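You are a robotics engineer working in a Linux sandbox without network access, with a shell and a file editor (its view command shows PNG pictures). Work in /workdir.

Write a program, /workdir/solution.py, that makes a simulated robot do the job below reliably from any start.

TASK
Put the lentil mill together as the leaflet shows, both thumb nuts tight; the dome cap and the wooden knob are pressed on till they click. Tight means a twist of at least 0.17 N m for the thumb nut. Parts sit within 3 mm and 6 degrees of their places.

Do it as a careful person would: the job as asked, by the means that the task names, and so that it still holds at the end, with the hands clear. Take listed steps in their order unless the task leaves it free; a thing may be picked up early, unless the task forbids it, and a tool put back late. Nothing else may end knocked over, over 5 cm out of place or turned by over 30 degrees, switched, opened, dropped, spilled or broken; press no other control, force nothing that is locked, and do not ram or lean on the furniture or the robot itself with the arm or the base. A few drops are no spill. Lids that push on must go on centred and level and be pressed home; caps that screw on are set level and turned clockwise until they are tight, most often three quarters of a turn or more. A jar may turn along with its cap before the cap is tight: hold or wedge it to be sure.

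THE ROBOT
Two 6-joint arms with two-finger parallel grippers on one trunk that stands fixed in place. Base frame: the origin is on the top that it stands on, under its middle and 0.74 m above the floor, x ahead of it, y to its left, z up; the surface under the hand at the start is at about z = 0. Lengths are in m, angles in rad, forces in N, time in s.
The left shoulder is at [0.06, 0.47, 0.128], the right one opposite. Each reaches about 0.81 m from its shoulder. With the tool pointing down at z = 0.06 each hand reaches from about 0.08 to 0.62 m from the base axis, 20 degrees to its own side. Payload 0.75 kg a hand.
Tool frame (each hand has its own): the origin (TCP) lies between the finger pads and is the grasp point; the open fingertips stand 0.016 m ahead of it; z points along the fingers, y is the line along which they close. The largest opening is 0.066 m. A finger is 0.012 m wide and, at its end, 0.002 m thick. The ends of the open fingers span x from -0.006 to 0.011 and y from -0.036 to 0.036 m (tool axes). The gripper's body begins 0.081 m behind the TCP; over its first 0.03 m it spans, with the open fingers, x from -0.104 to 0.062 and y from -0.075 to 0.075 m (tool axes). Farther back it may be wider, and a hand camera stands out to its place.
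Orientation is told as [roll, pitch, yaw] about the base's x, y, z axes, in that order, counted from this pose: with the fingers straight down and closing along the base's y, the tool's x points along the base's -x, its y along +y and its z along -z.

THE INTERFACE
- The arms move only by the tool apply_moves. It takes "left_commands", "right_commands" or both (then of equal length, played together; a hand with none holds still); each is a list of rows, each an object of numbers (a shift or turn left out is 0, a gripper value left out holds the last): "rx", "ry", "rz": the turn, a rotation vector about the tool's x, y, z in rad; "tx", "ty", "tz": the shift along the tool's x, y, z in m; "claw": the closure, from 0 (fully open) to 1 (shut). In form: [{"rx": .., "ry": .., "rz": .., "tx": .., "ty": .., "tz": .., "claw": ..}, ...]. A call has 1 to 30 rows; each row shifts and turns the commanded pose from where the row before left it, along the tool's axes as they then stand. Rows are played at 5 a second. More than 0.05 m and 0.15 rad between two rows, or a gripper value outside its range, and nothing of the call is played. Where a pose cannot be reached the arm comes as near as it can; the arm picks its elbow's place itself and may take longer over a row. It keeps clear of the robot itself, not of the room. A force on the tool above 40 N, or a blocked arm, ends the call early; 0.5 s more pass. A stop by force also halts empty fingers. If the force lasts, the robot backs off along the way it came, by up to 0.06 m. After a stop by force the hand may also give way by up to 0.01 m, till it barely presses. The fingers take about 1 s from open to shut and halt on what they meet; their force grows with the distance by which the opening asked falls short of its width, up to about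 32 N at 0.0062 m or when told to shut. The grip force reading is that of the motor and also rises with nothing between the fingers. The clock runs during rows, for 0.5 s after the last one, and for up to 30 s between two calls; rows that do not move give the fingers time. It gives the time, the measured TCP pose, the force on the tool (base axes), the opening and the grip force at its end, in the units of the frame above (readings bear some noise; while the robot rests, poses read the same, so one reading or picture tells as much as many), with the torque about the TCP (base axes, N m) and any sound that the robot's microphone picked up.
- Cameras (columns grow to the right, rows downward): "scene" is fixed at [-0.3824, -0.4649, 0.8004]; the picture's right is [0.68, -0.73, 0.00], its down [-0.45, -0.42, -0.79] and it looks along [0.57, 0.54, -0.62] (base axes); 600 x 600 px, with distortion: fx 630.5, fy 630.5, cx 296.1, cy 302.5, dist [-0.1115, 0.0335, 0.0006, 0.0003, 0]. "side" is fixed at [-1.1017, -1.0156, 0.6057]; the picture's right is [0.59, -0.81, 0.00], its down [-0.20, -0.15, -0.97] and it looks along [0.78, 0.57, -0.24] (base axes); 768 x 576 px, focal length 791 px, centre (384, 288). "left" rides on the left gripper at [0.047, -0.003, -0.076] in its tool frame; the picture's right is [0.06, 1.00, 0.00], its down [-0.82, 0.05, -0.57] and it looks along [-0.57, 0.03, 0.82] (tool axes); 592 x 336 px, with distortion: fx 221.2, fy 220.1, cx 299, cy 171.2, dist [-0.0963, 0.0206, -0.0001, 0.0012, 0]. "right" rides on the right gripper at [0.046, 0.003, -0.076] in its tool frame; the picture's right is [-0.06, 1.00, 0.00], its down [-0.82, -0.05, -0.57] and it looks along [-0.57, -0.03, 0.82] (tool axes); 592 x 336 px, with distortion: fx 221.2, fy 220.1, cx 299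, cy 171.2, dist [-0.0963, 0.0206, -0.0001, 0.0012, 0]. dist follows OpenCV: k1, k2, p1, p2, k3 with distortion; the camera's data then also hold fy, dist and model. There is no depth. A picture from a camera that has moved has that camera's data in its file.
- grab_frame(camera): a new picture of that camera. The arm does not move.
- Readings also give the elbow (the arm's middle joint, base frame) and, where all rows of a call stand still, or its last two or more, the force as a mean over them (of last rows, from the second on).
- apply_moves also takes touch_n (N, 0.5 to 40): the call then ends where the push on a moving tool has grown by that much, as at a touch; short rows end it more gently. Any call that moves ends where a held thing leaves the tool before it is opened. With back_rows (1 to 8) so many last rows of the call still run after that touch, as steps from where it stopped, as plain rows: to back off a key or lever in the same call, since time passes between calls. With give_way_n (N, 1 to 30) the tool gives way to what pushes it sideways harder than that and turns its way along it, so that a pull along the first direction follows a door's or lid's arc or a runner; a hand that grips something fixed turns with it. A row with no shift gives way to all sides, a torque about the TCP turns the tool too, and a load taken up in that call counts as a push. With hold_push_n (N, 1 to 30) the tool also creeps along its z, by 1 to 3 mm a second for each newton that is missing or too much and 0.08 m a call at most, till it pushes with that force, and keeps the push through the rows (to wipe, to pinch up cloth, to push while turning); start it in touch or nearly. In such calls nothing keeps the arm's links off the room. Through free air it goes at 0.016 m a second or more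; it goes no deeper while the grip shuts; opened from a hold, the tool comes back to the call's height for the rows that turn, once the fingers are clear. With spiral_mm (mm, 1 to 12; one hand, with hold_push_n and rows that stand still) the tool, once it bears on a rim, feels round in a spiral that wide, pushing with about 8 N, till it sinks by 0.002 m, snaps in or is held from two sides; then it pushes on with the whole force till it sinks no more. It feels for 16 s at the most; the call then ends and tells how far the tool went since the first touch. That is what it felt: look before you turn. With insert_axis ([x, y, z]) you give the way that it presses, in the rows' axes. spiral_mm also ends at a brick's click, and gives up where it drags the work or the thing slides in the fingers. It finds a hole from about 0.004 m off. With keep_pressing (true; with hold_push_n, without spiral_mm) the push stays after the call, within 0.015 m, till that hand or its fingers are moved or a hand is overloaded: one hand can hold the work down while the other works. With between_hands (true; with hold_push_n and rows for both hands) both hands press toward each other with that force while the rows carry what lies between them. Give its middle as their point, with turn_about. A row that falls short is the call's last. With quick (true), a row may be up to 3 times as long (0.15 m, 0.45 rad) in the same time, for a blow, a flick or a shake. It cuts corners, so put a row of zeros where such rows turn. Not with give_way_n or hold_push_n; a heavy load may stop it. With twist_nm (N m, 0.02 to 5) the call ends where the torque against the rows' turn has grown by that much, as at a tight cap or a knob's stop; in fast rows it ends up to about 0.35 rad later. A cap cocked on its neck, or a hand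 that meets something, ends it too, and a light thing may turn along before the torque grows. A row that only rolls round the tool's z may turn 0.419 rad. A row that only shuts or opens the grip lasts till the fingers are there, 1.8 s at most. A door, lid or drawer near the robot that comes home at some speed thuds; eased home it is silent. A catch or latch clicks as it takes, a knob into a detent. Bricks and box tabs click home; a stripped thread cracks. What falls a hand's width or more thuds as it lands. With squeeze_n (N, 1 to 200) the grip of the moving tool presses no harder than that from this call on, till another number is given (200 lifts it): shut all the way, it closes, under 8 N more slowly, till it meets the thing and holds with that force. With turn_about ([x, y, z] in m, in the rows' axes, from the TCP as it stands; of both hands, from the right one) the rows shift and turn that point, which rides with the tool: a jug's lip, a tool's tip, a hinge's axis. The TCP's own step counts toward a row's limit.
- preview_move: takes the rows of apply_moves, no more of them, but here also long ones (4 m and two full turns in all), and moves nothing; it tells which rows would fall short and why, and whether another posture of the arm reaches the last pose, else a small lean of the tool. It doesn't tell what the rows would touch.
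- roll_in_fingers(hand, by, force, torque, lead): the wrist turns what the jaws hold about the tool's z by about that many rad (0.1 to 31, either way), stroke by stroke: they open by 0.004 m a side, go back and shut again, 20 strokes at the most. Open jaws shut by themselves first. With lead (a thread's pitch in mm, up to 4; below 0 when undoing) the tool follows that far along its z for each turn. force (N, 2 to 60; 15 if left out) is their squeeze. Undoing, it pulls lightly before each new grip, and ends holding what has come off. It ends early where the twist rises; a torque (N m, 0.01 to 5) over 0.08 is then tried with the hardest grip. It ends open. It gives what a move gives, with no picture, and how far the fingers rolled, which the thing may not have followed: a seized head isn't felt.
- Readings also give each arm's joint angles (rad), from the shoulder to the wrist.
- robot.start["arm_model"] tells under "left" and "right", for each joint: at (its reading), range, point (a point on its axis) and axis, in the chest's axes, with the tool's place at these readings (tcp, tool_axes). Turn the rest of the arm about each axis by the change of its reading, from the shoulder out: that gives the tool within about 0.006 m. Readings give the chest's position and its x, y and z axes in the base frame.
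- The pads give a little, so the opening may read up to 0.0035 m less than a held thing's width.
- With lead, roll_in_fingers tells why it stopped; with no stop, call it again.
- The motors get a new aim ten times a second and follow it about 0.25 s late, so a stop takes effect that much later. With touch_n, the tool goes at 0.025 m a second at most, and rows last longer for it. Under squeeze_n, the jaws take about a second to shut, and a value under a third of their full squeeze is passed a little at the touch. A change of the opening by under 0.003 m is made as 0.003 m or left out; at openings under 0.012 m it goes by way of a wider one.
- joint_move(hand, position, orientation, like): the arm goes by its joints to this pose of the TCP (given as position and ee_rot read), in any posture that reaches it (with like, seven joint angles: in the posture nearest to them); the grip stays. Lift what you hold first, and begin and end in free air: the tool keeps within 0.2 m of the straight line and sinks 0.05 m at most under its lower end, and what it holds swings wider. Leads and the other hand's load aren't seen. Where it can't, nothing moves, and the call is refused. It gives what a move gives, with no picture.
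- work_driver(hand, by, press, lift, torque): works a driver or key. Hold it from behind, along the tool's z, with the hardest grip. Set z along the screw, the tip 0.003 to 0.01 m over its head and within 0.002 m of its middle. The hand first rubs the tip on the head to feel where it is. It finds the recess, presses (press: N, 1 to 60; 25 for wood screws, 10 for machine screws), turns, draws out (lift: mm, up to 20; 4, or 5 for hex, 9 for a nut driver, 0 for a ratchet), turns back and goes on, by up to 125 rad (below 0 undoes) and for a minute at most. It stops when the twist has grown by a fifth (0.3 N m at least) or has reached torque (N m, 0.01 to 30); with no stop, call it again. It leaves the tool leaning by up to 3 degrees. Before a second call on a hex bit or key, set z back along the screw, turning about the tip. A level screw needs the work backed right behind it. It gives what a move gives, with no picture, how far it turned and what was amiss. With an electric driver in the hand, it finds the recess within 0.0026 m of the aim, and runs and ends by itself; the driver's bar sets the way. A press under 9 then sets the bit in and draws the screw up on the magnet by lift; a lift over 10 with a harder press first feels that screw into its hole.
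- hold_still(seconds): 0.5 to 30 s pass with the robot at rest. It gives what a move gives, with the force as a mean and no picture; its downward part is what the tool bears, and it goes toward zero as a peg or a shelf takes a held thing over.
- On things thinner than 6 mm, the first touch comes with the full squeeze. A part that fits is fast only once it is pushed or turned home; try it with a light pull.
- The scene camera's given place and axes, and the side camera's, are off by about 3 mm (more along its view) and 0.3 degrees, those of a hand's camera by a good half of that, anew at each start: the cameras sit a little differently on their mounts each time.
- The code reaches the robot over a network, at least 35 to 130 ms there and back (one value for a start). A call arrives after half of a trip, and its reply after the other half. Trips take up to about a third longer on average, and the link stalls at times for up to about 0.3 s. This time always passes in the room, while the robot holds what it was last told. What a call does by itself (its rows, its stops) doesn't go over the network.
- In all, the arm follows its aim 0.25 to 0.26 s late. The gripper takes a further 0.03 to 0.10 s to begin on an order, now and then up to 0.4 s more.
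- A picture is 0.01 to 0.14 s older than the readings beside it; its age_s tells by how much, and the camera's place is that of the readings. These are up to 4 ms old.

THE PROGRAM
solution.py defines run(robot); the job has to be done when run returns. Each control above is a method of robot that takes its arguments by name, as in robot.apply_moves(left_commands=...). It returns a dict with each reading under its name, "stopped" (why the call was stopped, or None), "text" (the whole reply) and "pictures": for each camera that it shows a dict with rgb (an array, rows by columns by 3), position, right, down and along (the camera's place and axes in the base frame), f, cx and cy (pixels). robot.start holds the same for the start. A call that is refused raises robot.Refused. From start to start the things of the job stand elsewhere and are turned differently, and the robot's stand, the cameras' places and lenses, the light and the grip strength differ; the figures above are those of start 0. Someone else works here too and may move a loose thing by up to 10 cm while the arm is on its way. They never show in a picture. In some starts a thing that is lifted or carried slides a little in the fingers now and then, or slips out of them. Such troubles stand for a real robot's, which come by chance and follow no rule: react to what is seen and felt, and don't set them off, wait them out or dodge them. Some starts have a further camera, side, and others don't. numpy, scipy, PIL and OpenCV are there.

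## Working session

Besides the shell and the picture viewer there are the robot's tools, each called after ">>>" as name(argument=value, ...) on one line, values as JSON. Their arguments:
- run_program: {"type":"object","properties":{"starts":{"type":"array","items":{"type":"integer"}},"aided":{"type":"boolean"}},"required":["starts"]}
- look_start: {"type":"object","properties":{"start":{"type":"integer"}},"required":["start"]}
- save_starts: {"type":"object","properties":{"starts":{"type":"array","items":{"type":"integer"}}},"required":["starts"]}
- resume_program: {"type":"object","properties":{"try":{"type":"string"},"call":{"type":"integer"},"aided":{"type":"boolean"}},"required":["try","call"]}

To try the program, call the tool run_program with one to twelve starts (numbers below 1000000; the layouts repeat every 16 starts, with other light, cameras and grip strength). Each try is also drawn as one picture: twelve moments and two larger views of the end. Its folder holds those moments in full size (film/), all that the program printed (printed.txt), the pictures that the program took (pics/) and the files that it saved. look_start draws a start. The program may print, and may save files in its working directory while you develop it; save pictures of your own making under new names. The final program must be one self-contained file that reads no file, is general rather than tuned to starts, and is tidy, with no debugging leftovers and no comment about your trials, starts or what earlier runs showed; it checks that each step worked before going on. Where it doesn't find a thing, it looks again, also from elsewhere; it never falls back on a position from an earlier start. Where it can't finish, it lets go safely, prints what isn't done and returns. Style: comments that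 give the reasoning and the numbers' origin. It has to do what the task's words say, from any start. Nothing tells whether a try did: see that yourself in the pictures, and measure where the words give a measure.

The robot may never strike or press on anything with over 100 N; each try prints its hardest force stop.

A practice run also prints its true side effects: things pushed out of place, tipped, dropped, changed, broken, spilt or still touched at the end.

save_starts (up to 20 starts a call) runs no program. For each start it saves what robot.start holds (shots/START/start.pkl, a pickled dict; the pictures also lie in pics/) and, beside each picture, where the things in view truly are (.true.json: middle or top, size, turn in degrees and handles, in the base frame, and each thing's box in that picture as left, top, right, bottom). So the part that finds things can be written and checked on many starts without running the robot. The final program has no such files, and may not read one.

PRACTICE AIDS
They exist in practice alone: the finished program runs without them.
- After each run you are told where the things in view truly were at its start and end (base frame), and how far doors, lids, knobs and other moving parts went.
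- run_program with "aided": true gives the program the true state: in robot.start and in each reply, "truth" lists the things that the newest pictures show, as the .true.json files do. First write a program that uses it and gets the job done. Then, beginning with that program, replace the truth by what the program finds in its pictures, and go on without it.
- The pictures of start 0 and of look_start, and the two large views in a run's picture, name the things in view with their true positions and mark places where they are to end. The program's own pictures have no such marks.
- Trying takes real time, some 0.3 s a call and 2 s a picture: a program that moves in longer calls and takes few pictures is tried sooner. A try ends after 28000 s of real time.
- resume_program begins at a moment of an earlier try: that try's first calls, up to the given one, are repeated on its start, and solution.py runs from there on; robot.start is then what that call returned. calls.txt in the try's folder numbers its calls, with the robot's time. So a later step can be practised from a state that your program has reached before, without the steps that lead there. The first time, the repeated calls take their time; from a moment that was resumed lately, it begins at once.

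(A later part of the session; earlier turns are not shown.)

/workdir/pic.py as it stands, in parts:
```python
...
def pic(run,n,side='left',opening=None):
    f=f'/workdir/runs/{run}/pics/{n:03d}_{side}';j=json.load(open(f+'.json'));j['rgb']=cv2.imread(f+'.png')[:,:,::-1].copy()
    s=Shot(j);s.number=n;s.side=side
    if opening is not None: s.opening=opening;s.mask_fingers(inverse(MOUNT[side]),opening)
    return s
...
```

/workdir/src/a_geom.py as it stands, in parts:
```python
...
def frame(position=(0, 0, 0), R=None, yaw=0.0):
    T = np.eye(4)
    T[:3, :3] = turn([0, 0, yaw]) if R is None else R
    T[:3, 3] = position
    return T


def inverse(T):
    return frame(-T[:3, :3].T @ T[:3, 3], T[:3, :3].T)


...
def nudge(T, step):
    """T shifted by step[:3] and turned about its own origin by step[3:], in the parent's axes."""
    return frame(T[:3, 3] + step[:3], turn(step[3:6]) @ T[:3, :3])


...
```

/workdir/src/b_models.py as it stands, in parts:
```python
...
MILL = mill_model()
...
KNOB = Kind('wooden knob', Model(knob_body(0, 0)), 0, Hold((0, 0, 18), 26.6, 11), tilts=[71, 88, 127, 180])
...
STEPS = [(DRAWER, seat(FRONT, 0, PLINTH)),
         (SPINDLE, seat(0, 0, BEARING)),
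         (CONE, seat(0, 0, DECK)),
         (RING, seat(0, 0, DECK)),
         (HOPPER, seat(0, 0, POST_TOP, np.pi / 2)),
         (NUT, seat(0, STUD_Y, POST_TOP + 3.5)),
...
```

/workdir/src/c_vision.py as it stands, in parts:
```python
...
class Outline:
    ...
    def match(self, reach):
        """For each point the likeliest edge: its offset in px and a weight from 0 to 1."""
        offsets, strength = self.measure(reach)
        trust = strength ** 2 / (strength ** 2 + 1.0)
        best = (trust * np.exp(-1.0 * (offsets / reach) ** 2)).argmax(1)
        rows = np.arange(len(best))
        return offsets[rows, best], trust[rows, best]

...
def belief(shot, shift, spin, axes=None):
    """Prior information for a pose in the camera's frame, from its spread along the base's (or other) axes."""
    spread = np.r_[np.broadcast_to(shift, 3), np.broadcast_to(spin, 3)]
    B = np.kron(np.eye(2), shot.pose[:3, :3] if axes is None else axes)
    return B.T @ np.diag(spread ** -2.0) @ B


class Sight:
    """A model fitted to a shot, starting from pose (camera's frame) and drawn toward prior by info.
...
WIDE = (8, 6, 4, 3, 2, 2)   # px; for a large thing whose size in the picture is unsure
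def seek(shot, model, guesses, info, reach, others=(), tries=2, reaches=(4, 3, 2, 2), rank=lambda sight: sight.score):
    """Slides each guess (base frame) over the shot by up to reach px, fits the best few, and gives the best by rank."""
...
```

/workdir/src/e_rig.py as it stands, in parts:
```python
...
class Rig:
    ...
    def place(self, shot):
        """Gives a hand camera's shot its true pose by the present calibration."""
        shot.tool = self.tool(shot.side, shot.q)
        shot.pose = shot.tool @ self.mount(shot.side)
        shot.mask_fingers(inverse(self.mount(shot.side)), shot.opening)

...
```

>>> run_program(starts=[177,178,179,180,181,182,183,184,185,186,187,188])

```text
start 177: the program ran to its end; ended at 1198 s after 673 calls; force stops 0; side effects: none; picture: runs/044_start177/film.png
truly, at the start (base frame, m): flour drawer middle [0.366, 0.301, 0.019], turned -83.0 degrees; spindle middle [0.416, -0.093, 0.059], turned -100.0 degrees; cone burr middle [0.396, -0.167, 0.01], turned 67.0 degrees; ring burr middle [0.181, -0.051, 0.01], turned -142.0 degrees; hopper middle [0.371, 0.438, 0.018], turned 14.0 degrees; spacer collar middle [0.225, 0.045, 0.005], turned -36.0 degrees; mill crank middle [0.283, -0.086, 0.013], turned 12.0 degrees; thumb nut middle [0.204, 0.242, 0.008], turned 60.0 degrees; thumb nut middle [0.195, 0.146, 0.008], turned -59.0 degrees; dome cap middle [0.143, -0.131, 0.007], turned -61.0 degrees; wooden knob middle [0.263, -0.221, 0.015], turned -156.0 degrees; spindle block middle [0.416, -0.093, 0.009], turned -100.0 degrees; mill leaflet middle [0.587, 0.139, 0.133], turned -91.0 degrees; red tape gun middle [0.364, -0.365, 0.029], turned 0.0 degrees
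truly, at the end (base frame, m): flour drawer middle [0.326, 0.069, 0.027], turned -90.0 degrees; spindle middle [0.345, 0.07, 0.098], turned -90.0 degrees; cone burr middle [0.344, 0.07, 0.076], turned 0.0 degrees; ring burr middle [0.344, 0.07, 0.076], turned -90.0 degrees; hopper middle [0.345, 0.069, 0.104], turned 90.0 degrees; spacer collar middle [0.344, 0.069, 0.127], turned -98.0 degrees; mill crank middle [0.345, 0.037, 0.143], turned -90.0 degrees; thumb nut middle [0.345, 0.0, 0.098], turned -9.0 degrees; thumb nut middle [0.345, 0.14, 0.098], turned -146.0 degrees; dome cap middle [0.344, 0.069, 0.151], turned -155.0 degrees; wooden knob middle [0.344, 0.004, 0.155], turned 146.0 degrees; wheat box middle [0.382, -0.491, 0.02], turned -92.0 degrees; red tape gun middle [0.364, -0.365, 0.029], turned 0.0 degrees; mung bean box middle [0.308, -0.491, 0.02], turned -88.0 degrees; cress seed box middle [0.456, -0.491, 0.02], turned -94.0 degrees; red pepper tin middle [0.232, -0.491, 0.02], turned -90.0 degrees
The mill is put together.

start 178: the program ran to its end; ended at 1345 s after 748 calls; force stops 0; side effects: none; picture: runs/044_start178/film.png
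truly, at the start (base frame, m): flour drawer middle [0.192, 0.134, 0.019], turned 3.0 degrees; spindle middle [0.377, -0.127, 0.059], turned -111.0 degrees; cone burr middle [0.268, -0.084, 0.01], turned 51.0 degrees; ring burr middle [0.184, 0.007, 0.01], turned -34.0 degrees; hopper middle [0.254, 0.346, 0.018], turned 147.0 degrees; spacer collar middle [0.429, 0.126, 0.005], turned 83.0 degrees; mill crank middle [0.24, -0.241, 0.013], turned 168.0 degrees; thumb nut middle [0.428, 0.193, 0.008], turned -164.0 degrees; thumb nut middle [0.382, 0.242, 0.008], turned -101.0 degrees; dome cap middle [0.271, -0.131, 0.007], turned -1.0 degrees; wooden knob middle [0.395, -0.251, 0.015], turned 77.0 degrees; spindle block middle [0.377, -0.127, 0.009], turned -111.0 degrees; mill leaflet middle [0.591, 0.018, 0.133], turned -98.0 degrees; red tape gun middle [0.364, -0.365, 0.029], turned 0.0 degrees
truly, at the end (base frame, m): flour drawer middle [0.326, 0.069, 0.027], turned -89.0 degrees; spindle middle [0.345, 0.07, 0.098], turned -90.0 degrees; cone burr middle [0.345, 0.07, 0.076], turned -90.0 degrees; ring burr middle [0.346, 0.07, 0.076], turned 90.0 degrees; hopper middle [0.346, 0.07, 0.104], turned 90.0 degrees; spacer collar middle [0.345, 0.07, 0.127], turned 66.0 degrees; mill crank middle [0.345, 0.038, 0.143], turned -90.0 degrees; thumb nut middle [0.345, 0.0, 0.098], turned 32.0 degrees; thumb nut middle [0.345, 0.14, 0.098], turned 174.0 degrees; dome cap middle [0.346, 0.07, 0.151], turned 32.0 degrees; wooden knob middle [0.345, 0.005, 0.155], turned 169.0 degrees; wheat box middle [0.382, -0.491, 0.02], turned -92.0 degrees; mung bean box middle [0.308, -0.491, 0.02], turned -88.0 degrees; red tape gun middle [0.364, -0.365, 0.029], turned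 0.0 degrees; cress seed box middle [0.456, -0.491, 0.02], turned -94.0 degrees; red pepper tin middle [0.232, -0.491, 0.02], turned -90.0 degrees
truly, parts that move: brown carton left wall turns from 90 (shut) to 0 (open) degrees: 2 at the start, 2 to 2 on the way, 2 at the end; brown carton left bottom flap turns from 90 (shut) to 0 (open) degrees: 0 at the start, 0 to 0 on the way, 0 at the end
Mishap with the flour drawer: stopped in row 17 (left hand): the held thing left the tool
Mishap with the thumb nut: the nut does not go onto its stud
Mishap with the spacer collar: the spacer collar is not where it was
The mill is put together.

start 179: the program ran to its end; ended at 2126 s after 1087 calls; force stops 0; side effects: none; picture: runs/044_start179/film.png
truly, at the start (base frame, m): flour drawer middle [0.236, 0.251, 0.019], turned -106.0 degrees; spindle middle [0.288, -0.087, 0.059], turned -88.0 degrees; cone burr middle [0.23, 0.014, 0.01], turned 3.0 degrees; ring burr middle [0.33, -0.258, 0.01], turned 80.0 degrees; hopper middle [0.412, 0.326, 0.018], turned 1.0 degrees; spacer collar middle [0.47, -0.198, 0.005], turned -4.0 degrees; mill crank middle [0.185, 0.074, 0.013], turned 95.0 degrees; thumb nut middle [0.45, 0.204, 0.008], turned 112.0 degrees; thumb nut middle [0.462, 0.132, 0.008], turned -93.0 degrees; dome cap middle [0.392, -0.076, 0.007], turned -164.0 degrees; wooden knob middle [0.239, -0.156, 0.015], turned -104.0 degrees; spindle block middle [0.288, -0.087, 0.009], turned -88.0 degrees; mill leaflet middle [0.61, 0.014, 0.133], turned -90.0 degrees; red tape gun middle [0.364, -0.365, 0.029], turned 0.0 degrees
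truly, at the end (base frame, m): flour drawer middle [0.326, 0.069, 0.027], turned -90.0 degrees; spindle middle [0.345, 0.07, 0.098], turned -91.0 degrees; cone burr middle [0.345, 0.07, 0.076], turned -91.0 degrees; ring burr middle [0.345, 0.07, 0.076], turned 90.0 degrees; hopper middle [0.344, 0.07, 0.104], turned 90.0 degrees; spacer collar middle [0.344, 0.07, 0.127], turned -170.0 degrees; mill crank middle [0.345, 0.039, 0.143], turned -91.0 degrees; thumb nut middle [0.345, 0.0, 0.098], turned 20.0 degrees; thumb nut middle [0.345, 0.14, 0.098], turned -174.0 degrees; dome cap middle [0.345, 0.071, 0.151], turned -28.0 degrees; wooden knob middle [0.344, 0.006, 0.155], turned -7.0 degrees; wheat box middle [0.382, -0.491, 0.02], turned -92.0 degrees; mung bean box middle [0.308, -0.491, 0.02], turned -88.0 degrees; red tape gun middle [0.364, -0.365, 0.029], turned 0.0 degrees; cress seed box middle [0.456, -0.491, 0.02], turned -94.0 degrees; red pepper tin middle [0.232, -0.491, 0.02], turned -90.0 degrees
truly, parts that move: brown carton left bottom flap turns from 90 (shut) to 0 (open) degrees: 0 at the start, 0 to 0 on the way, 0 at the end
Mishap with the spacer collar: the spacer collar is not seen to be all the way down
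Mishap with the dome cap: the cap does not click
Mishap with the dome cap: the cap does not click
Mishap with the dome cap: something lies where the dome cap was to stand
Mishap with the dome cap: the cap does not click
Mishap with the dome cap: the cap does not click
Mishap with the dome cap: the cap does not click
Mishap with the dome cap: the cap does not click
Mishap with the dome cap: the cap does not click
The mill is put together.

start 180: the program ran to its end; ended at 1155 s after 618 calls; force stops 0; side effects: none; picture: runs/044_start180/film.png
truly, at the start (base frame, m): flour drawer middle [0.212, 0.166, 0.019], turned -168.0 degrees; spindle middle [0.436, -0.083, 0.059], turned -107.0 degrees; cone burr middle [0.136, 0.05, 0.01], turned -53.0 degrees; ring burr middle [0.255, -0.099, 0.01], turned -169.0 degrees; hopper middle [0.238, 0.349, 0.018], turned -34.0 degrees; spacer collar middle [0.375, -0.27, 0.005], turned -171.0 degrees; mill crank middle [0.148, -0.16, 0.013], turned 92.0 degrees; thumb nut middle [0.447, 0.194, 0.008], turned 62.0 degrees; thumb nut middle [0.242, 0.062, 0.008], turned 110.0 degrees; dome cap middle [0.449, 0.135, 0.007], turned 3.0 degrees; wooden knob middle [0.318, -0.072, 0.015], turned -24.0 degrees; spindle block middle [0.436, -0.083, 0.009], turned -107.0 degrees; mill leaflet middle [0.584, 0.121, 0.133], turned -89.0 degrees; red tape gun middle [0.364, -0.365, 0.029], turned 0.0 degrees
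truly, at the end (base frame, m): flour drawer middle [0.326, 0.07, 0.027], turned -90.0 degrees; spindle middle [0.345, 0.069, 0.098], turned -91.0 degrees; cone burr middle [0.345, 0.07, 0.076], turned 179.0 degrees; ring burr middle [0.345, 0.07, 0.076], turned -90.0 degrees; hopper middle [0.345, 0.069, 0.104], turned -90.0 degrees; spacer collar middle [0.345, 0.069, 0.128], turned -67.0 degrees; mill crank middle [0.345, 0.037, 0.143], turned -91.0 degrees; thumb nut middle [0.345, 0.0, 0.098], turned 11.0 degrees; thumb nut middle [0.345, 0.14, 0.098], turned 24.0 degrees; dome cap middle [0.345, 0.068, 0.152], turned -58.0 degrees; wooden knob middle [0.344, 0.003, 0.154], turned -12.0 degrees; wheat box middle [0.382, -0.491, 0.02], turned -92.0 degrees; red tape gun middle [0.364, -0.365, 0.029], turned 0.0 degrees; mung bean box middle [0.308, -0.491, 0.02], turned -88.0 degrees; cress seed box middle [0.456, -0.491, 0.02], turned -94.0 degrees; red pepper tin middle [0.232, -0.491, 0.02], turned -90.0 degrees
The mill is put together.

start 181: the program ran to its end; ended at 1215 s after 665 calls; force stops 0; side effects: none; picture: runs/044_start181/film.png
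truly, at the start (base frame, m): flour drawer middle [0.187, 0.189, 0.019], turned -106.0 degrees; spindle middle [0.404, -0.115, 0.059], turned -63.0 degrees; cone burr middle [0.438, 0.117, 0.01], turned 85.0 degrees; ring burr middle [0.097, 0.025, 0.01], turned -84.0 degrees; hopper middle [0.338, 0.375, 0.018], turned -124.0 degrees; spacer collar middle [0.249, -0.02, 0.005], turned 177.0 degrees; mill crank middle [0.293, -0.204, 0.013], turned 92.0 degrees; thumb nut middle [0.288, 0.225, 0.008], turned 163.0 degrees; thumb nut middle [0.195, -0.012, 0.008], turned -151.0 degrees; dome cap middle [0.527, -0.212, 0.007], turned 142.0 degrees; wooden knob middle [0.357, -0.213, 0.015], turned -6.0 degrees; spindle block middle [0.404, -0.115, 0.009], turned -63.0 degrees; mill leaflet middle [0.62, 0.122, 0.133], turned -89.0 degrees; red tape gun middle [0.364, -0.365, 0.029], turned 0.0 degrees
truly, at the end (base frame, m): flour drawer middle [0.326, 0.07, 0.027], turned -90.0 degrees; spindle middle [0.345, 0.07, 0.098], turned -90.0 degrees; cone burr middle [0.345, 0.071, 0.076], turned 0.0 degrees; ring burr middle [0.345, 0.07, 0.076], turned 90.0 degrees; hopper middle [0.346, 0.07, 0.104], turned -90.0 degrees; spacer collar middle [0.345, 0.07, 0.127], turned 132.0 degrees; mill crank middle [0.345, 0.038, 0.143], turned -90.0 degrees; thumb nut middle [0.345, 0.0, 0.098], turned 74.0 degrees; thumb nut middle [0.345, 0.14, 0.098], turned 76.0 degrees; dome cap middle [0.346, 0.07, 0.151], turned 8.0 degrees; wooden knob middle [0.345, 0.005, 0.155], turned 43.0 degrees; wheat box middle [0.382, -0.491, 0.02], turned -92.0 degrees; red tape gun middle [0.364, -0.365, 0.029], turned 0.0 degrees; mung bean box middle [0.308, -0.491, 0.02], turned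 -88.0 degrees; cress seed box middle [0.456, -0.491, 0.02], turned -94.0 degrees; red pepper tin middle [0.232, -0.491, 0.02], turned -90.0 degrees
The mill is put together.

start 182: the program ran to its end; ended at 1518 s after 789 calls; force stops 0; side effects: none; picture: runs/044_start182/film.png
truly, at the start (base frame, m): flour drawer middle [0.188, 0.213, 0.019], turned 44.0 degrees; spindle middle [0.446, -0.087, 0.059], turned -110.0 degrees; cone burr middle [0.29, -0.204, 0.01], turned 121.0 degrees; ring burr middle [0.213, -0.078, 0.01], turned -31.0 degrees; hopper middle [0.458, 0.378, 0.018], turned -100.0 degrees; spacer collar middle [0.235, -0.195, 0.005], turned 108.0 degrees; mill crank middle [0.435, -0.242, 0.013], turned -90.0 degrees; thumb nut middle [0.191, 0.327, 0.008], turned 25.0 degrees; thumb nut middle [0.205, 0.008, 0.008], turned 106.0 degrees; dome cap middle [0.215, -0.152, 0.007], turned 60.0 degrees; wooden knob middle [0.451, 0.03, 0.015], turned 7.0 degrees; spindle block middle [0.446, -0.087, 0.009], turned -110.0 degrees; mill leaflet middle [0.616, 0.02, 0.133], turned -89.0 degrees; red tape gun middle [0.364, -0.365, 0.029], turned 0.0 degrees
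truly, at the end (base frame, m): flour drawer middle [0.326, 0.069, 0.027], turned -89.0 degrees; spindle middle [0.345, 0.069, 0.098], turned -89.0 degrees; cone burr middle [0.345, 0.07, 0.076], turned -178.0 degrees; ring burr middle [0.346, 0.07, 0.076], turned 90.0 degrees; hopper middle [0.345, 0.069, 0.104], turned -90.0 degrees; spacer collar middle [0.345, 0.069, 0.127], turned -40.0 degrees; mill crank middle [0.345, 0.037, 0.143], turned -90.0 degrees; thumb nut middle [0.345, 0.0, 0.098], turned 106.0 degrees; thumb nut middle [0.345, 0.14, 0.098], turned 4.0 degrees; dome cap middle [0.346, 0.068, 0.152], turned -104.0 degrees; wooden knob middle [0.346, 0.003, 0.155], turned -68.0 degrees; wheat box middle [0.382, -0.491, 0.02], turned -92.0 degrees; mung bean box middle [0.308, -0.491, 0.02], turned -88.0 degrees; red tape gun middle [0.364, -0.365, 0.029], turned 0.0 degrees; cress seed box middle [0.456, -0.491, 0.02], turned -94.0 degrees; red pepper tin middle [0.232, -0.491, 0.02], turned -90.0 degrees
Mishap with the thumb nut: stopped in row 6 (left hand): the held thing left the tool
Mishap with the thumb nut: a move fell short
Mishap with the thumb nut: stopped in row 6 (left hand): the held thing left the tool
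The mill is put together.

start 183: the program ran to its end; ended at 1296 s after 688 calls; force stops 0; side effects: none; picture: runs/044_start183/film.png
truly, at the start (base frame, m): flour drawer middle [0.208, 0.161, 0.019], turned -161.0 degrees; spindle middle [0.389, -0.097, 0.059], turned -123.0 degrees; cone burr middle [0.439, 0.088, 0.01], turned -171.0 degrees; ring burr middle [0.205, 0.034, 0.01], turned -83.0 degrees; hopper middle [0.342, 0.331, 0.018], turned -4.0 degrees; spacer collar middle [0.264, -0.253, 0.005], turned -138.0 degrees; mill crank middle [0.382, -0.239, 0.013], turned -29.0 degrees; thumb nut middle [0.324, 0.438, 0.008], turned -154.0 degrees; thumb nut middle [0.396, 0.225, 0.008], turned -39.0 degrees; dome cap middle [0.295, -0.113, 0.007], turned -172.0 degrees; wooden knob middle [0.052, -0.12, 0.015], turned -25.0 degrees; spindle block middle [0.389, -0.097, 0.009], turned -123.0 degrees; mill leaflet middle [0.604, 0.087, 0.133], turned -84.0 degrees; red tape gun middle [0.364, -0.365, 0.029], turned 0.0 degrees
truly, at the end (base frame, m): flour drawer middle [0.326, 0.07, 0.027], turned -90.0 degrees; spindle middle [0.345, 0.069, 0.098], turned -89.0 degrees; cone burr middle [0.345, 0.069, 0.076], turned 92.0 degrees; ring burr middle [0.346, 0.07, 0.076], turned 90.0 degrees; hopper middle [0.345, 0.069, 0.104], turned 90.0 degrees; spacer collar middle [0.345, 0.069, 0.127], turned 28.0 degrees; mill crank middle [0.345, 0.036, 0.143], turned -90.0 degrees; thumb nut middle [0.345, 0.0, 0.098], turned 74.0 degrees; thumb nut middle [0.345, 0.14, 0.098], turned -126.0 degrees; dome cap middle [0.345, 0.068, 0.152], turned -175.0 degrees; wooden knob middle [0.345, 0.003, 0.154], turned -89.0 degrees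; wheat box middle [0.382, -0.491, 0.02], turned -92.0 degrees; mung bean box middle [0.308, -0.491, 0.02], turned -88.0 degrees; red tape gun middle [0.364, -0.365, 0.029], turned 0.0 degrees; cress seed box middle [0.456, -0.491, 0.02], turned -94.0 degrees; red pepper tin middle [0.232, -0.491, 0.02], turned -90.0 degrees
The mill is put together.

start 184: the program ran to its end; ended at 1068 s after 620 calls; force stops 0; side effects: none; picture: runs/044_start184/film.png
truly, at the start (base frame, m): flour drawer middle [0.158, 0.227, 0.019], turned -49.0 degrees; spindle middle [0.307, -0.009, 0.059], turned -108.0 degrees; cone burr middle [0.454, 0.055, 0.01], turned -156.0 degrees; ring burr middle [0.449, 0.17, 0.01], turned 155.0 degrees; hopper middle [0.231, 0.397, 0.018], turned -133.0 degrees; spacer collar middle [0.412, -0.138, 0.005], turned -126.0 degrees; mill crank middle [0.207, -0.014, 0.013], turned -5.0 degrees; thumb nut middle [0.37, 0.372, 0.008], turned -115.0 degrees; thumb nut middle [0.478, 0.26, 0.008], turned -65.0 degrees; dome cap middle [0.206, -0.118, 0.007], turned -128.0 degrees; wooden knob middle [0.181, 0.122, 0.015], turned -169.0 degrees; mung bean box middle [0.308, -0.391, 0.02], turned -88.0 degrees; red pepper tin middle [0.232, -0.391, 0.02], turned -90.0 degrees; brown carton left bottom flap middle [0.258, -0.545, 0.011], turned to 0.0 degrees (shut 90.0, open 0.0); wheat box middle [0.382, -0.391, 0.02], turned -92.0 degrees; brown carton left wall middle [0.35, -0.545, 0.011], turned to 2.0 degrees (shut 90.0, open 0.0)
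truly, at the end (base frame, m): flour drawer middle [0.326, 0.171, 0.027], turned -90.0 degrees; spindle middle [0.345, 0.17, 0.098], turned 4.0 degrees; cone burr middle [0.345, 0.17, 0.076], turned -176.0 degrees; ring burr middle [0.344, 0.17, 0.076], turned 90.0 degrees; hopper middle [0.346, 0.169, 0.104], turned -90.0 degrees; spacer collar middle [0.345, 0.169, 0.127], turned -34.0 degrees; mill crank middle [0.347, 0.137, 0.143], turned -87.0 degrees; thumb nut middle [0.345, 0.24, 0.098], turned 158.0 degrees; thumb nut middle [0.345, 0.1, 0.098], turned -153.0 degrees; dome cap middle [0.345, 0.169, 0.151], turned -49.0 degrees; wooden knob middle [0.349, 0.104, 0.155], turned 145.0 degrees; wheat box middle [0.382, -0.391, 0.02], turned -92.0 degrees; mung bean box middle [0.308, -0.391, 0.02], turned -88.0 degrees; cress seed box middle [0.456, -0.391, 0.02], turned -94.0 degrees; brown carton left wall middle [0.35, -0.545, 0.011], turned to 2.0 degrees (shut 90.0, open 0.0); brown carton left top flap middle [0.442, -0.545, 0.011], turned to 0.0 degrees (shut 90.0, open 0.0)
truly, parts that move: brown carton left bottom flap turns from 90 (shut) to 0 (open) degrees: 0 at the start, 0 to 0 on the way, 0 at the end; brown carton left wall turns from 90 (shut) to 0 (open) degrees: 2 at the start, 2 to 2 on the way, 2 at the end; brown carton left top flap turns from 90 (shut) to 0 (open) degrees: 0 at the start, 0 to 0 on the way, 0 at the end
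The mill is put together.

start 185: the program ran to its end; ended at 1617 s after 832 calls; force stops 0; side effects: none; picture: runs/044_start185/film.png
truly, at the start (base frame, m): flour drawer middle [0.202, 0.225, 0.019], turned 104.0 degrees; spindle middle [0.404, -0.074, 0.059], turned -89.0 degrees; cone burr middle [0.23, 0.103, 0.01], turned 110.0 degrees; ring burr middle [0.304, -0.121, 0.01], turned 14.0 degrees; hopper middle [0.302, 0.425, 0.018], turned 176.0 degrees; spacer collar middle [0.401, -0.218, 0.005], turned -65.0 degrees; mill crank middle [0.403, -0.141, 0.013], turned -23.0 degrees; thumb nut middle [0.378, 0.242, 0.008], turned 34.0 degrees; thumb nut middle [0.207, 0.021, 0.008], turned 124.0 degrees; dome cap middle [0.233, -0.243, 0.007], turned 128.0 degrees; wooden knob middle [0.221, -0.062, 0.015], turned 76.0 degrees; spindle block middle [0.404, -0.074, 0.009], turned -89.0 degrees; mill leaflet middle [0.568, -0.018, 0.133], turned -92.0 degrees; red tape gun middle [0.364, -0.365, 0.029], turned 0.0 degrees
truly, at the end (base frame, m): flour drawer middle [0.326, 0.069, 0.027], turned -90.0 degrees; spindle middle [0.345, 0.07, 0.098], turned -87.0 degrees; cone burr middle [0.345, 0.07, 0.076], turned 93.0 degrees; ring burr middle [0.345, 0.07, 0.076], turned 90.0 degrees; hopper middle [0.346, 0.07, 0.104], turned -90.0 degrees; spacer collar middle [0.345, 0.07, 0.127], turned -135.0 degrees; mill crank middle [0.346, 0.038, 0.143], turned -88.0 degrees; thumb nut middle [0.345, 0.14, 0.098], turned -49.0 degrees; thumb nut middle [0.345, 0.0, 0.098], turned 71.0 degrees; dome cap middle [0.345, 0.069, 0.151], turned -20.0 degrees; wooden knob middle [0.347, 0.004, 0.155], turned 179.0 degrees; wheat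 box middle [0.382, -0.491, 0.02], turned -92.0 degrees; red tape gun middle [0.364, -0.365, 0.029], turned 0.0 degrees; mung bean box middle [0.308, -0.491, 0.02], turned -88.0 degrees; cress seed box middle [0.456, -0.491, 0.02], turned -94.0 degrees; red pepper tin middle [0.232, -0.491, 0.02], turned -90.0 degrees
Mishap with the hopper: the hopper is not where it was
Mishap with the mill crank: stopped in row 3 (right hand): the held thing left the tool
Mishap with the mill crank: stopped in row 5 (right hand): the held thing left the tool
The mill is put together.

start 186: the program ran to its end; ended at 1312 s after 717 calls; force stops 0; side effects: none; picture: runs/044_start186/film.png
truly, at the start (base frame, m): flour drawer middle [0.168, 0.179, 0.019], turned -7.0 degrees; spindle middle [0.386, -0.073, 0.059], turned -89.0 degrees; cone burr middle [0.389, -0.145, 0.01], turned -136.0 degrees; ring burr middle [0.132, -0.056, 0.01], turned 162.0 degrees; hopper middle [0.327, 0.391, 0.018], turned -39.0 degrees; spacer collar middle [0.376, 0.25, 0.005], turned -157.0 degrees; mill crank middle [0.189, -0.161, 0.013], turned 137.0 degrees; thumb nut middle [0.272, -0.114, 0.008], turned -144.0 degrees; thumb nut middle [0.261, 0.036, 0.008], turned 21.0 degrees; dome cap middle [0.219, 0.045, 0.007], turned 160.0 degrees; wooden knob middle [0.27, -0.025, 0.015], turned 165.0 degrees; spindle block middle [0.386, -0.073, 0.009], turned -89.0 degrees; mill leaflet middle [0.617, 0.153, 0.133], turned -90.0 degrees; red tape gun middle [0.364, -0.365, 0.029], turned 0.0 degrees
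truly, at the end (base frame, m): flour drawer middle [0.326, 0.069, 0.027], turned -90.0 degrees; spindle middle [0.345, 0.069, 0.098], turned -88.0 degrees; cone burr middle [0.345, 0.069, 0.076], turned -178.0 degrees; ring burr middle [0.345, 0.07, 0.076], turned -90.0 degrees; hopper middle [0.345, 0.069, 0.104], turned -90.0 degrees; spacer collar middle [0.345, 0.069, 0.128], turned 142.0 degrees; mill crank middle [0.345, 0.037, 0.143], turned -90.0 degrees; thumb nut middle [0.345, 0.0, 0.098], turned -149.0 degrees; thumb nut middle [0.345, 0.14, 0.098], turned -70.0 degrees; dome cap middle [0.345, 0.068, 0.152], turned 100.0 degrees; wooden knob middle [0.346, 0.003, 0.154], turned 20.0 degrees; wheat box middle [0.382, -0.491, 0.02], turned -92.0 degrees; red tape gun middle [0.364, -0.365, 0.029], turned 0.0 degrees; mung bean box middle [0.308, -0.491, 0.02], turned -88.0 degrees; cress seed box middle [0.456, -0.491, 0.02], turned -94.0 degrees; red pepper tin middle [0.232, -0.491, 0.02], turned -90.0 degrees
The mill is put together.

start 187: the program ran to its end; ended at 1224 s after 671 calls; force stops 0; side effects: none; picture: runs/044_start187/film.png
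truly, at the start (base frame, m): flour drawer middle [0.411, 0.22, 0.019], turned -30.0 degrees; spindle middle [0.349, -0.132, 0.059], turned -79.0 degrees; cone burr middle [0.199, -0.013, 0.01], turned -105.0 degrees; ring burr middle [0.167, -0.123, 0.01], turned 51.0 degrees; hopper middle [0.401, 0.39, 0.018], turned 121.0 degrees; spacer collar middle [0.251, 0.03, 0.005], turned 78.0 degrees; mill crank middle [0.276, -0.261, 0.013], turned 7.0 degrees; thumb nut middle [0.269, -0.086, 0.008], turned -122.0 degrees; thumb nut middle [0.227, 0.151, 0.008], turned 166.0 degrees; dome cap middle [0.396, -0.242, 0.007], turned 4.0 degrees; wooden knob middle [0.419, -0.173, 0.015], turned 150.0 degrees; spindle block middle [0.349, -0.132, 0.009], turned -79.0 degrees; mill leaflet middle [0.585, 0.06, 0.133], turned -92.0 degrees; red tape gun middle [0.364, -0.365, 0.029], turned 0.0 degrees
truly, at the end (base frame, m): flour drawer middle [0.326, 0.069, 0.027], turned -90.0 degrees; spindle middle [0.346, 0.07, 0.098], turned -90.0 degrees; cone burr middle [0.345, 0.07, 0.076], turned 0.0 degrees; ring burr middle [0.346, 0.07, 0.076], turned 90.0 degrees; hopper middle [0.345, 0.07, 0.104], turned 90.0 degrees; spacer collar middle [0.346, 0.07, 0.127], turned -178.0 degrees; mill crank middle [0.346, 0.038, 0.143], turned -90.0 degrees; thumb nut middle [0.345, 0.0, 0.098], turned -117.0 degrees; thumb nut middle [0.345, 0.14, 0.098], turned 75.0 degrees; dome cap middle [0.346, 0.069, 0.151], turned -159.0 degrees; wooden knob middle [0.346, 0.004, 0.155], turned -147.0 degrees; wheat box middle [0.382, -0.491, 0.02], turned -92.0 degrees; mung bean box middle [0.308, -0.491, 0.02], turned -88.0 degrees; red tape gun middle [0.364, -0.365, 0.029], turned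 0.0 degrees; cress seed box middle [0.456, -0.491, 0.02], turned -94.0 degrees; red pepper tin middle [0.232, -0.491, 0.02], turned -90.0 degrees
truly, parts that move: brown carton left wall turns from 90 (shut) to 0 (open) degrees: 2 at the start, 2 to 2 on the way, 2 at the end
Mishap with the dome cap: the dome cap is not where it was
The mill is put together.

start 188: the program ran to its end; ended at 1318 s after 685 calls; force stops 0; side effects: none; picture: runs/044_start188/film.png
truly, at the start (base frame, m): flour drawer middle [0.154, 0.159, 0.019], turned -102.0 degrees; spindle middle [0.367, -0.077, 0.059], turned -89.0 degrees; cone burr middle [0.462, -0.251, 0.01], turned -24.0 degrees; ring burr middle [0.352, -0.155, 0.01], turned 4.0 degrees; hopper middle [0.237, 0.38, 0.018], turned 124.0 degrees; spacer collar middle [0.45, -0.159, 0.005], turned 113.0 degrees; mill crank middle [0.262, -0.094, 0.013], turned -52.0 degrees; thumb nut middle [0.235, 0.02, 0.008], turned -88.0 degrees; thumb nut middle [0.471, 0.38, 0.008], turned 80.0 degrees; dome cap middle [0.095, 0.003, 0.007], turned -28.0 degrees; wooden knob middle [0.082, -0.143, 0.015], turned 160.0 degrees; spindle block middle [0.367, -0.077, 0.009], turned -89.0 degrees; mill leaflet middle [0.594, 0.085, 0.133], turned -94.0 degrees; red tape gun middle [0.364, -0.365, 0.029], turned 0.0 degrees
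truly, at the end (base frame, m): flour drawer middle [0.326, 0.07, 0.027], turned -90.0 degrees; spindle middle [0.344, 0.07, 0.098], turned -89.0 degrees; cone burr middle [0.345, 0.07, 0.076], turned -179.0 degrees; ring burr middle [0.346, 0.07, 0.076], turned 90.0 degrees; hopper middle [0.344, 0.07, 0.104], turned 90.0 degrees; spacer collar middle [0.344, 0.069, 0.128], turned -51.0 degrees; mill crank middle [0.344, 0.037, 0.143], turned -89.0 degrees; thumb nut middle [0.345, 0.0, 0.098], turned -143.0 degrees; thumb nut middle [0.345, 0.14, 0.098], turned -2.0 degrees; dome cap middle [0.344, 0.069, 0.152], turned 47.0 degrees; wooden knob middle [0.345, 0.004, 0.155], turned 97.0 degrees; wheat box middle [0.382, -0.491, 0.02], turned -92.0 degrees; red tape gun middle [0.364, -0.365, 0.029], turned 0.0 degrees; mung bean box middle [0.308, -0.491, 0.02], turned -88.0 degrees; cress seed box middle [0.456, -0.491, 0.02], turned -94.0 degrees; brown carton left wall middle [0.35, -0.645, 0.011], turned to 2.0 degrees (shut 90.0, open 0.0)
truly, parts that move: brown carton left bottom flap turns from 90 (shut) to 0 (open) degrees: 0 at the start, 0 to 0 on the way, 0 at the end; brown carton left wall turns from 90 (shut) to 0 (open) degrees: 2 at the start, 2 to 2 on the way, 2 at the end
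The mill is put together.
```

```bash
cd /workdir; ls runs/044_start184 | head; tail -42 runs/044_start184/calls.txt | cut -c1-200; ls runs/044_start184/pics | tail -12; cat pic.py | head -30
```

```text
calls.txt
film
film.png
pics
printed.txt
solution.py
579 988.7 s joint_move
580 991.7 s apply_moves
581 991.7 s grab_frame
582 995.4 s joint_move
583 998.3 s apply_moves
584 999.1 s joint_move
585 1002.7 s apply_moves
586 1006.0 s joint_move
587 1008.8 s apply_moves
588 1008.9 s grab_frame
589 1010.8 s apply_moves
590 1010.8 s grab_frame
591 1012.7 s apply_moves
592 1013.7 s apply_moves
593 1014.8 s apply_moves
594 1020.8 s apply_moves
595 1022.4 s apply_moves
596 1023.1 s apply_moves
597 1024.5 s apply_moves
598 1026.2 s apply_moves
599 1026.3 s grab_frame
600 1028.2 s apply_moves
601 1034.1 s apply_moves
602 1035.7 s apply_moves
603 1036.4 s apply_moves
604 1037.8 s apply_moves
605 1039.5 s apply_moves
606 1039.6 s grab_frame
607 1041.5 s apply_moves
608 1042.4 s apply_moves
609 1043.6 s apply_moves
610 1049.6 s apply_moves
611 1051.3 s apply_moves
612 1052.1 s apply_moves
613 1053.5 s apply_moves
614 1055.2 s apply_moves
615 1055.3 s grab_frame
616 1057.3 s apply_moves
617 1059.9 s apply_moves
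618 1063.3 s joint_move
619 1064.0 s joint_move
620 1067.6 s apply_moves
632_left.json
632_left.png
640_right.json
640_right.png
642_right.json
642_right.png
651_right.json
651_right.png
658_right.json
658_right.png
668_right.json
668_right.png
from lib2 import *
import json
from types import SimpleNamespace as NS
def pic(run,n,side='left',opening=None):
    f=f'/workdir/runs/{run}/pics/{n:03d}_{side}';j=json.load(open(f+'.json'));j['rgb']=cv2.imread(f+'.png')[:,:,::-1].copy()
    s=Shot(j);s.number=n;s.side=side
    if opening is not None: s.opening=opening;s.mask_fingers(inverse(MOUNT[side]),opening)
    return s
MOUNT={s:inverse(ch[s].tool)@Shot(st['pictures'][s]).pose for s in SIDES}
```

View /workdir/runs/044_start184/film.png

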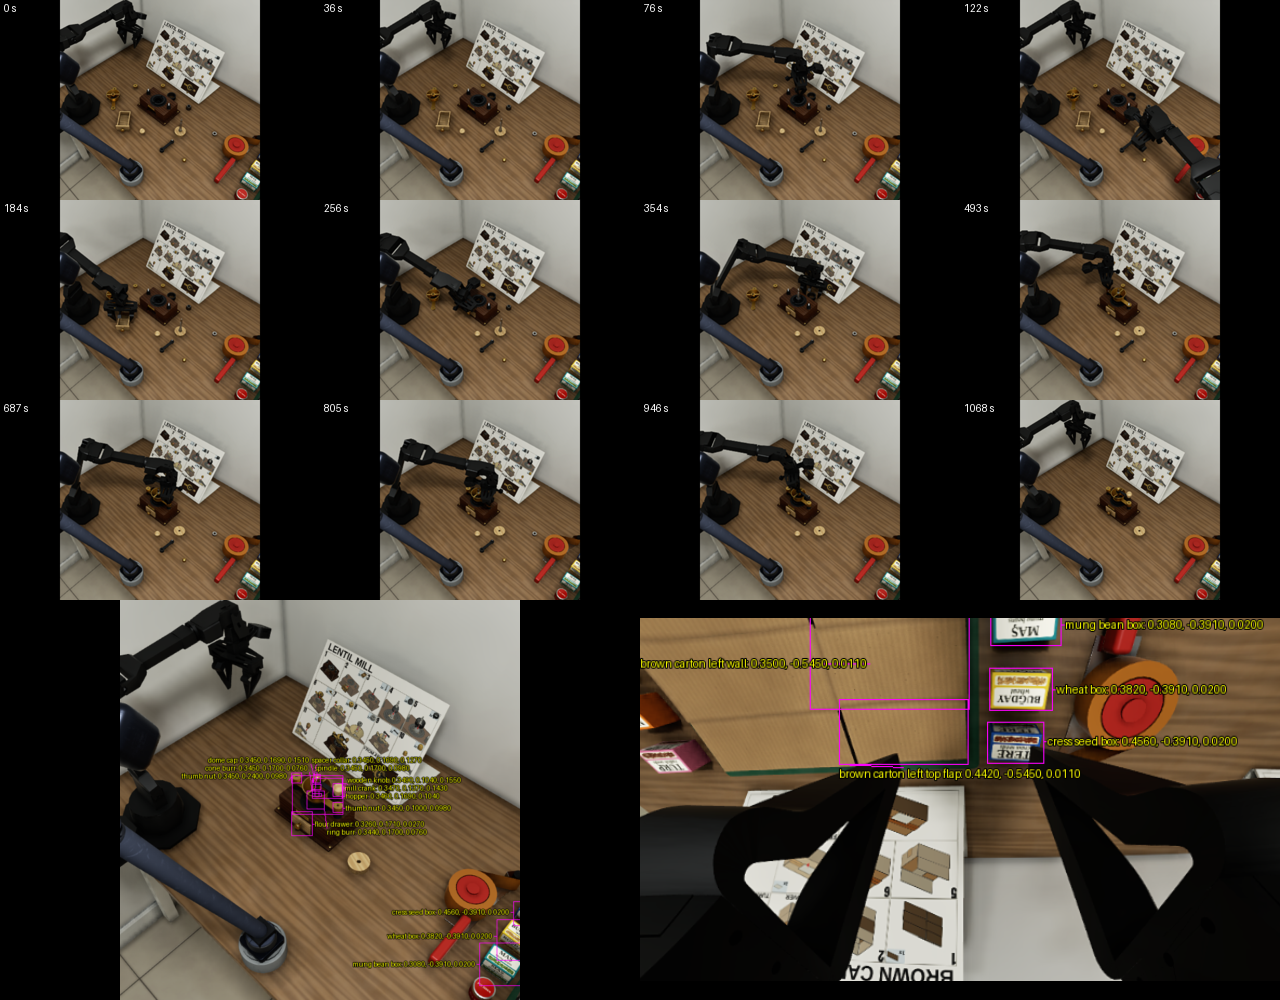

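```bash
cd /workdir && python3 - <<'E'
import glob,re
for f in sorted(glob.glob('runs/03[0-9]_*/dev.txt')+glob.glob('runs/041_*/dev.txt')):
    L=open(f).read().split('\n')
    idx=[i for i,l in enumerate(L) if 'pinched' in l]
    if not idx: continue
    out=[]
    for l in L[idx[0]-2:]:
        m=re.match(r'\s+#\d+ loose ([\d.]+) (\d+) \[\s*([-\d.]+)\s+([-\d.]+).*T\[(\d+), (-?\d+)',l)
        if m: out.append('T%d'%(int(m[5])-345)); y=int(m[6])
        m=re.match(r'\s+pinched ([\d.]+) \[\s*([-\d.]+)',l)
        if m: out.append('(%s)'%(-float(m[2])))
    print(f.split('/')[1],y,' '.join(out))
E
sed -n '/pinched/,$p' runs/041_start168/dev.txt | cut -c1-150
```

```text
030_start82 4 (3.2) T1
030_start83 5 (3.0) T2
030_start84 4 (1.8) T2
030_start85 5 (1.7) T1
030_start86 4 (0.7) T-1
030_start87 5 (1.6) T1
030_start88 105 (-1.5) T1
030_start89 3 (2.1) T1
030_start92 4 (2.4) T2
031_start100 5 (1.5) T3
031_start101 5 (0.1) T1
031_start102 3 (2.3) T1
031_start103 4 (-0.5) T-2
031_start104 105 (-1.3) T0
031_start93 4 (-3.7) T-1
031_start94 55 (1.6) T2
031_start95 5 (0.7) T0
031_start96 54 (3.4) T2
031_start97 3 (3.8) T-1
031_start98 4 (2.7) T1
031_start99 4 (2.4) T-1
032_start105 4 (1.4) T1
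032_start106 4 (3.2) T3
032_start107 4 (4.9) T2 (4.1) T2
032_start108 3 (4.3) T3
032_start109 5 (-9.1) T0
032_start110 54 (4.5) T3 (3.1) T2
032_start111 4 (1.7) T2
032_start112 54 (3.9) T2
032_start113 3 (4.1) T0
032_start114 4 (0.5) T-1
032_start115 6 (1.8) T0
032_start116 3 (1.6) T2
036_start123 3 (6.1) T2 (2.3) T0
037_start129 4 (-0.4) T-1
037_start130 5 (4.1) T0
037_start131 3 (4.3) T3 (2.5) T2
037_start132 4 (-0.6) T0
037_start133 4 (-2.0) T3 (2.6) T1
037_start134 4 (3.3) T-1
037_start135 4 (1.8) T1
037_start136 104 (-1.3) T0
037_start137 4 (4.4) T1
037_start138 5 (1.2) T1
037_start139 3 (1.6) T1
037_start140 5 (2.7) T2
038_start147 4 (2.1) T1
038_start149 4 (1.6) T0
039_start153 6 (-0.0) T0
039_start155 5 (0.9) T0
039_start156 3 (1.5) T0
039_start159 3 (3.7) T1 (1.5) T0
039_start160 53 (5.0) T-1
041_start165 4 (3.2) T4 (4.8) T0
041_start166 4 (1.3) T0
041_start167 4 (0.7) T0
041_start168 105 (0.2) T-1
041_start169 4 (-0.4) T2
041_start171 4 (9.6) T0
041_start172 5 (1.2) T1
041_start173 5 (2.2) T1 (1.6) T1
041_start175 3 (6.7) T1 (1.9) T-1
041_start176 53 (5.8) T1 (1.5) T1
   pinched 39.4 [-0.2 -0.  -0. ]  snap
   #106 mill 0.52 200 [-0.1  0.  -0.1  2.1  0.3  2.9] 
   #106 loose 0.71 106 [343.8 112.3 140.4] -90 [-0.4  0.1 -1.1 21.7  0.6 -0. ] T[344, 105, 155] 147 3
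```

```bash
cd /workdir && export PYTHONPATH=/workdir:$PYTHONPATH OPENBLAS_NUM_THREADS=1; cat > tmp/k1.py <<'E'
from pic import *
import sys,os
def measure(run,y):
    ns=sorted(int(f[:3]) if f[3]=='_' else int(f[:4]) for f in os.listdir(f'runs/{run}/pics') if f.endswith('right.png'))
    ns=[n for n in ns if n>ns[-1]-60]
    out=[];ims=[]
    for n in ns:
        s=pic(run,n,'right',0.056)
        mill=frame((0.345,y,0))
        parts=[(k.model,mill@seat) for k,seat in STEPS]
        pose=inverse(s.pose)@mill
        guesses=[s.pose@nudge(pose,np.r_[pose[:3,3]*f,0,0,r]) for r in np.linspace(-.12,.12,5) for f in(-.05,0,.05)]
        m=seek(s,MILL,guesses,belief(s,0.02,0.06),45,[(a,inverse(s.pose)@b) for a,b in parts],4,WIDE)
        if not m: out.append((n,None));continue
        oth=[(k.model,inverse(s.pose)@m.place@seat) for k,seat in STEPS]
        m=Sight(s,MILL,m.pose,belief(s,0.02,0.06),None,oth,WIDE)
        seat=STEPS[-1][1]
        k=seek(s,KNOB.model,[m.place@seat],belief(s,(0.004,0.001,0.003),0.02),14,oth[:-1]+[(MILL,m.pose)])
        out.append((n,round(m.score,2),m.count,k and round(k.score,2),k and ((inverse(m.place)@k.place)[:3,3]-seat[:3,3])*1e3))
        ims.append(s.rgb)
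    for o in out: print(run,*o)
    return ims
if __name__=='__main__':
    ims=measure('044_start184',0.17)
    cv2.imwrite('tmp/a.png',np.vstack([np.hstack(ims[:2]),np.hstack(ims[2:4]),np.hstack([ims[4],ims[4]*0])])[:,:,::-1])
E
python3 tmp/k1.py
```

```text
044_start184 640 0.33 189 0.4 [ 8.324  1.811 -3.638]
044_start184 642 0.25 205 0.29 [ 6.669 -0.983 -1.059]
044_start184 651 0.33 176 0.28 [ 9.286 -0.936 -0.249]
044_start184 658 0.31 152 0.29 [10.384  0.169 -4.661]
044_start184 668 0.34 159 0.2 [ 8.83  -1.35  -2.658]
```

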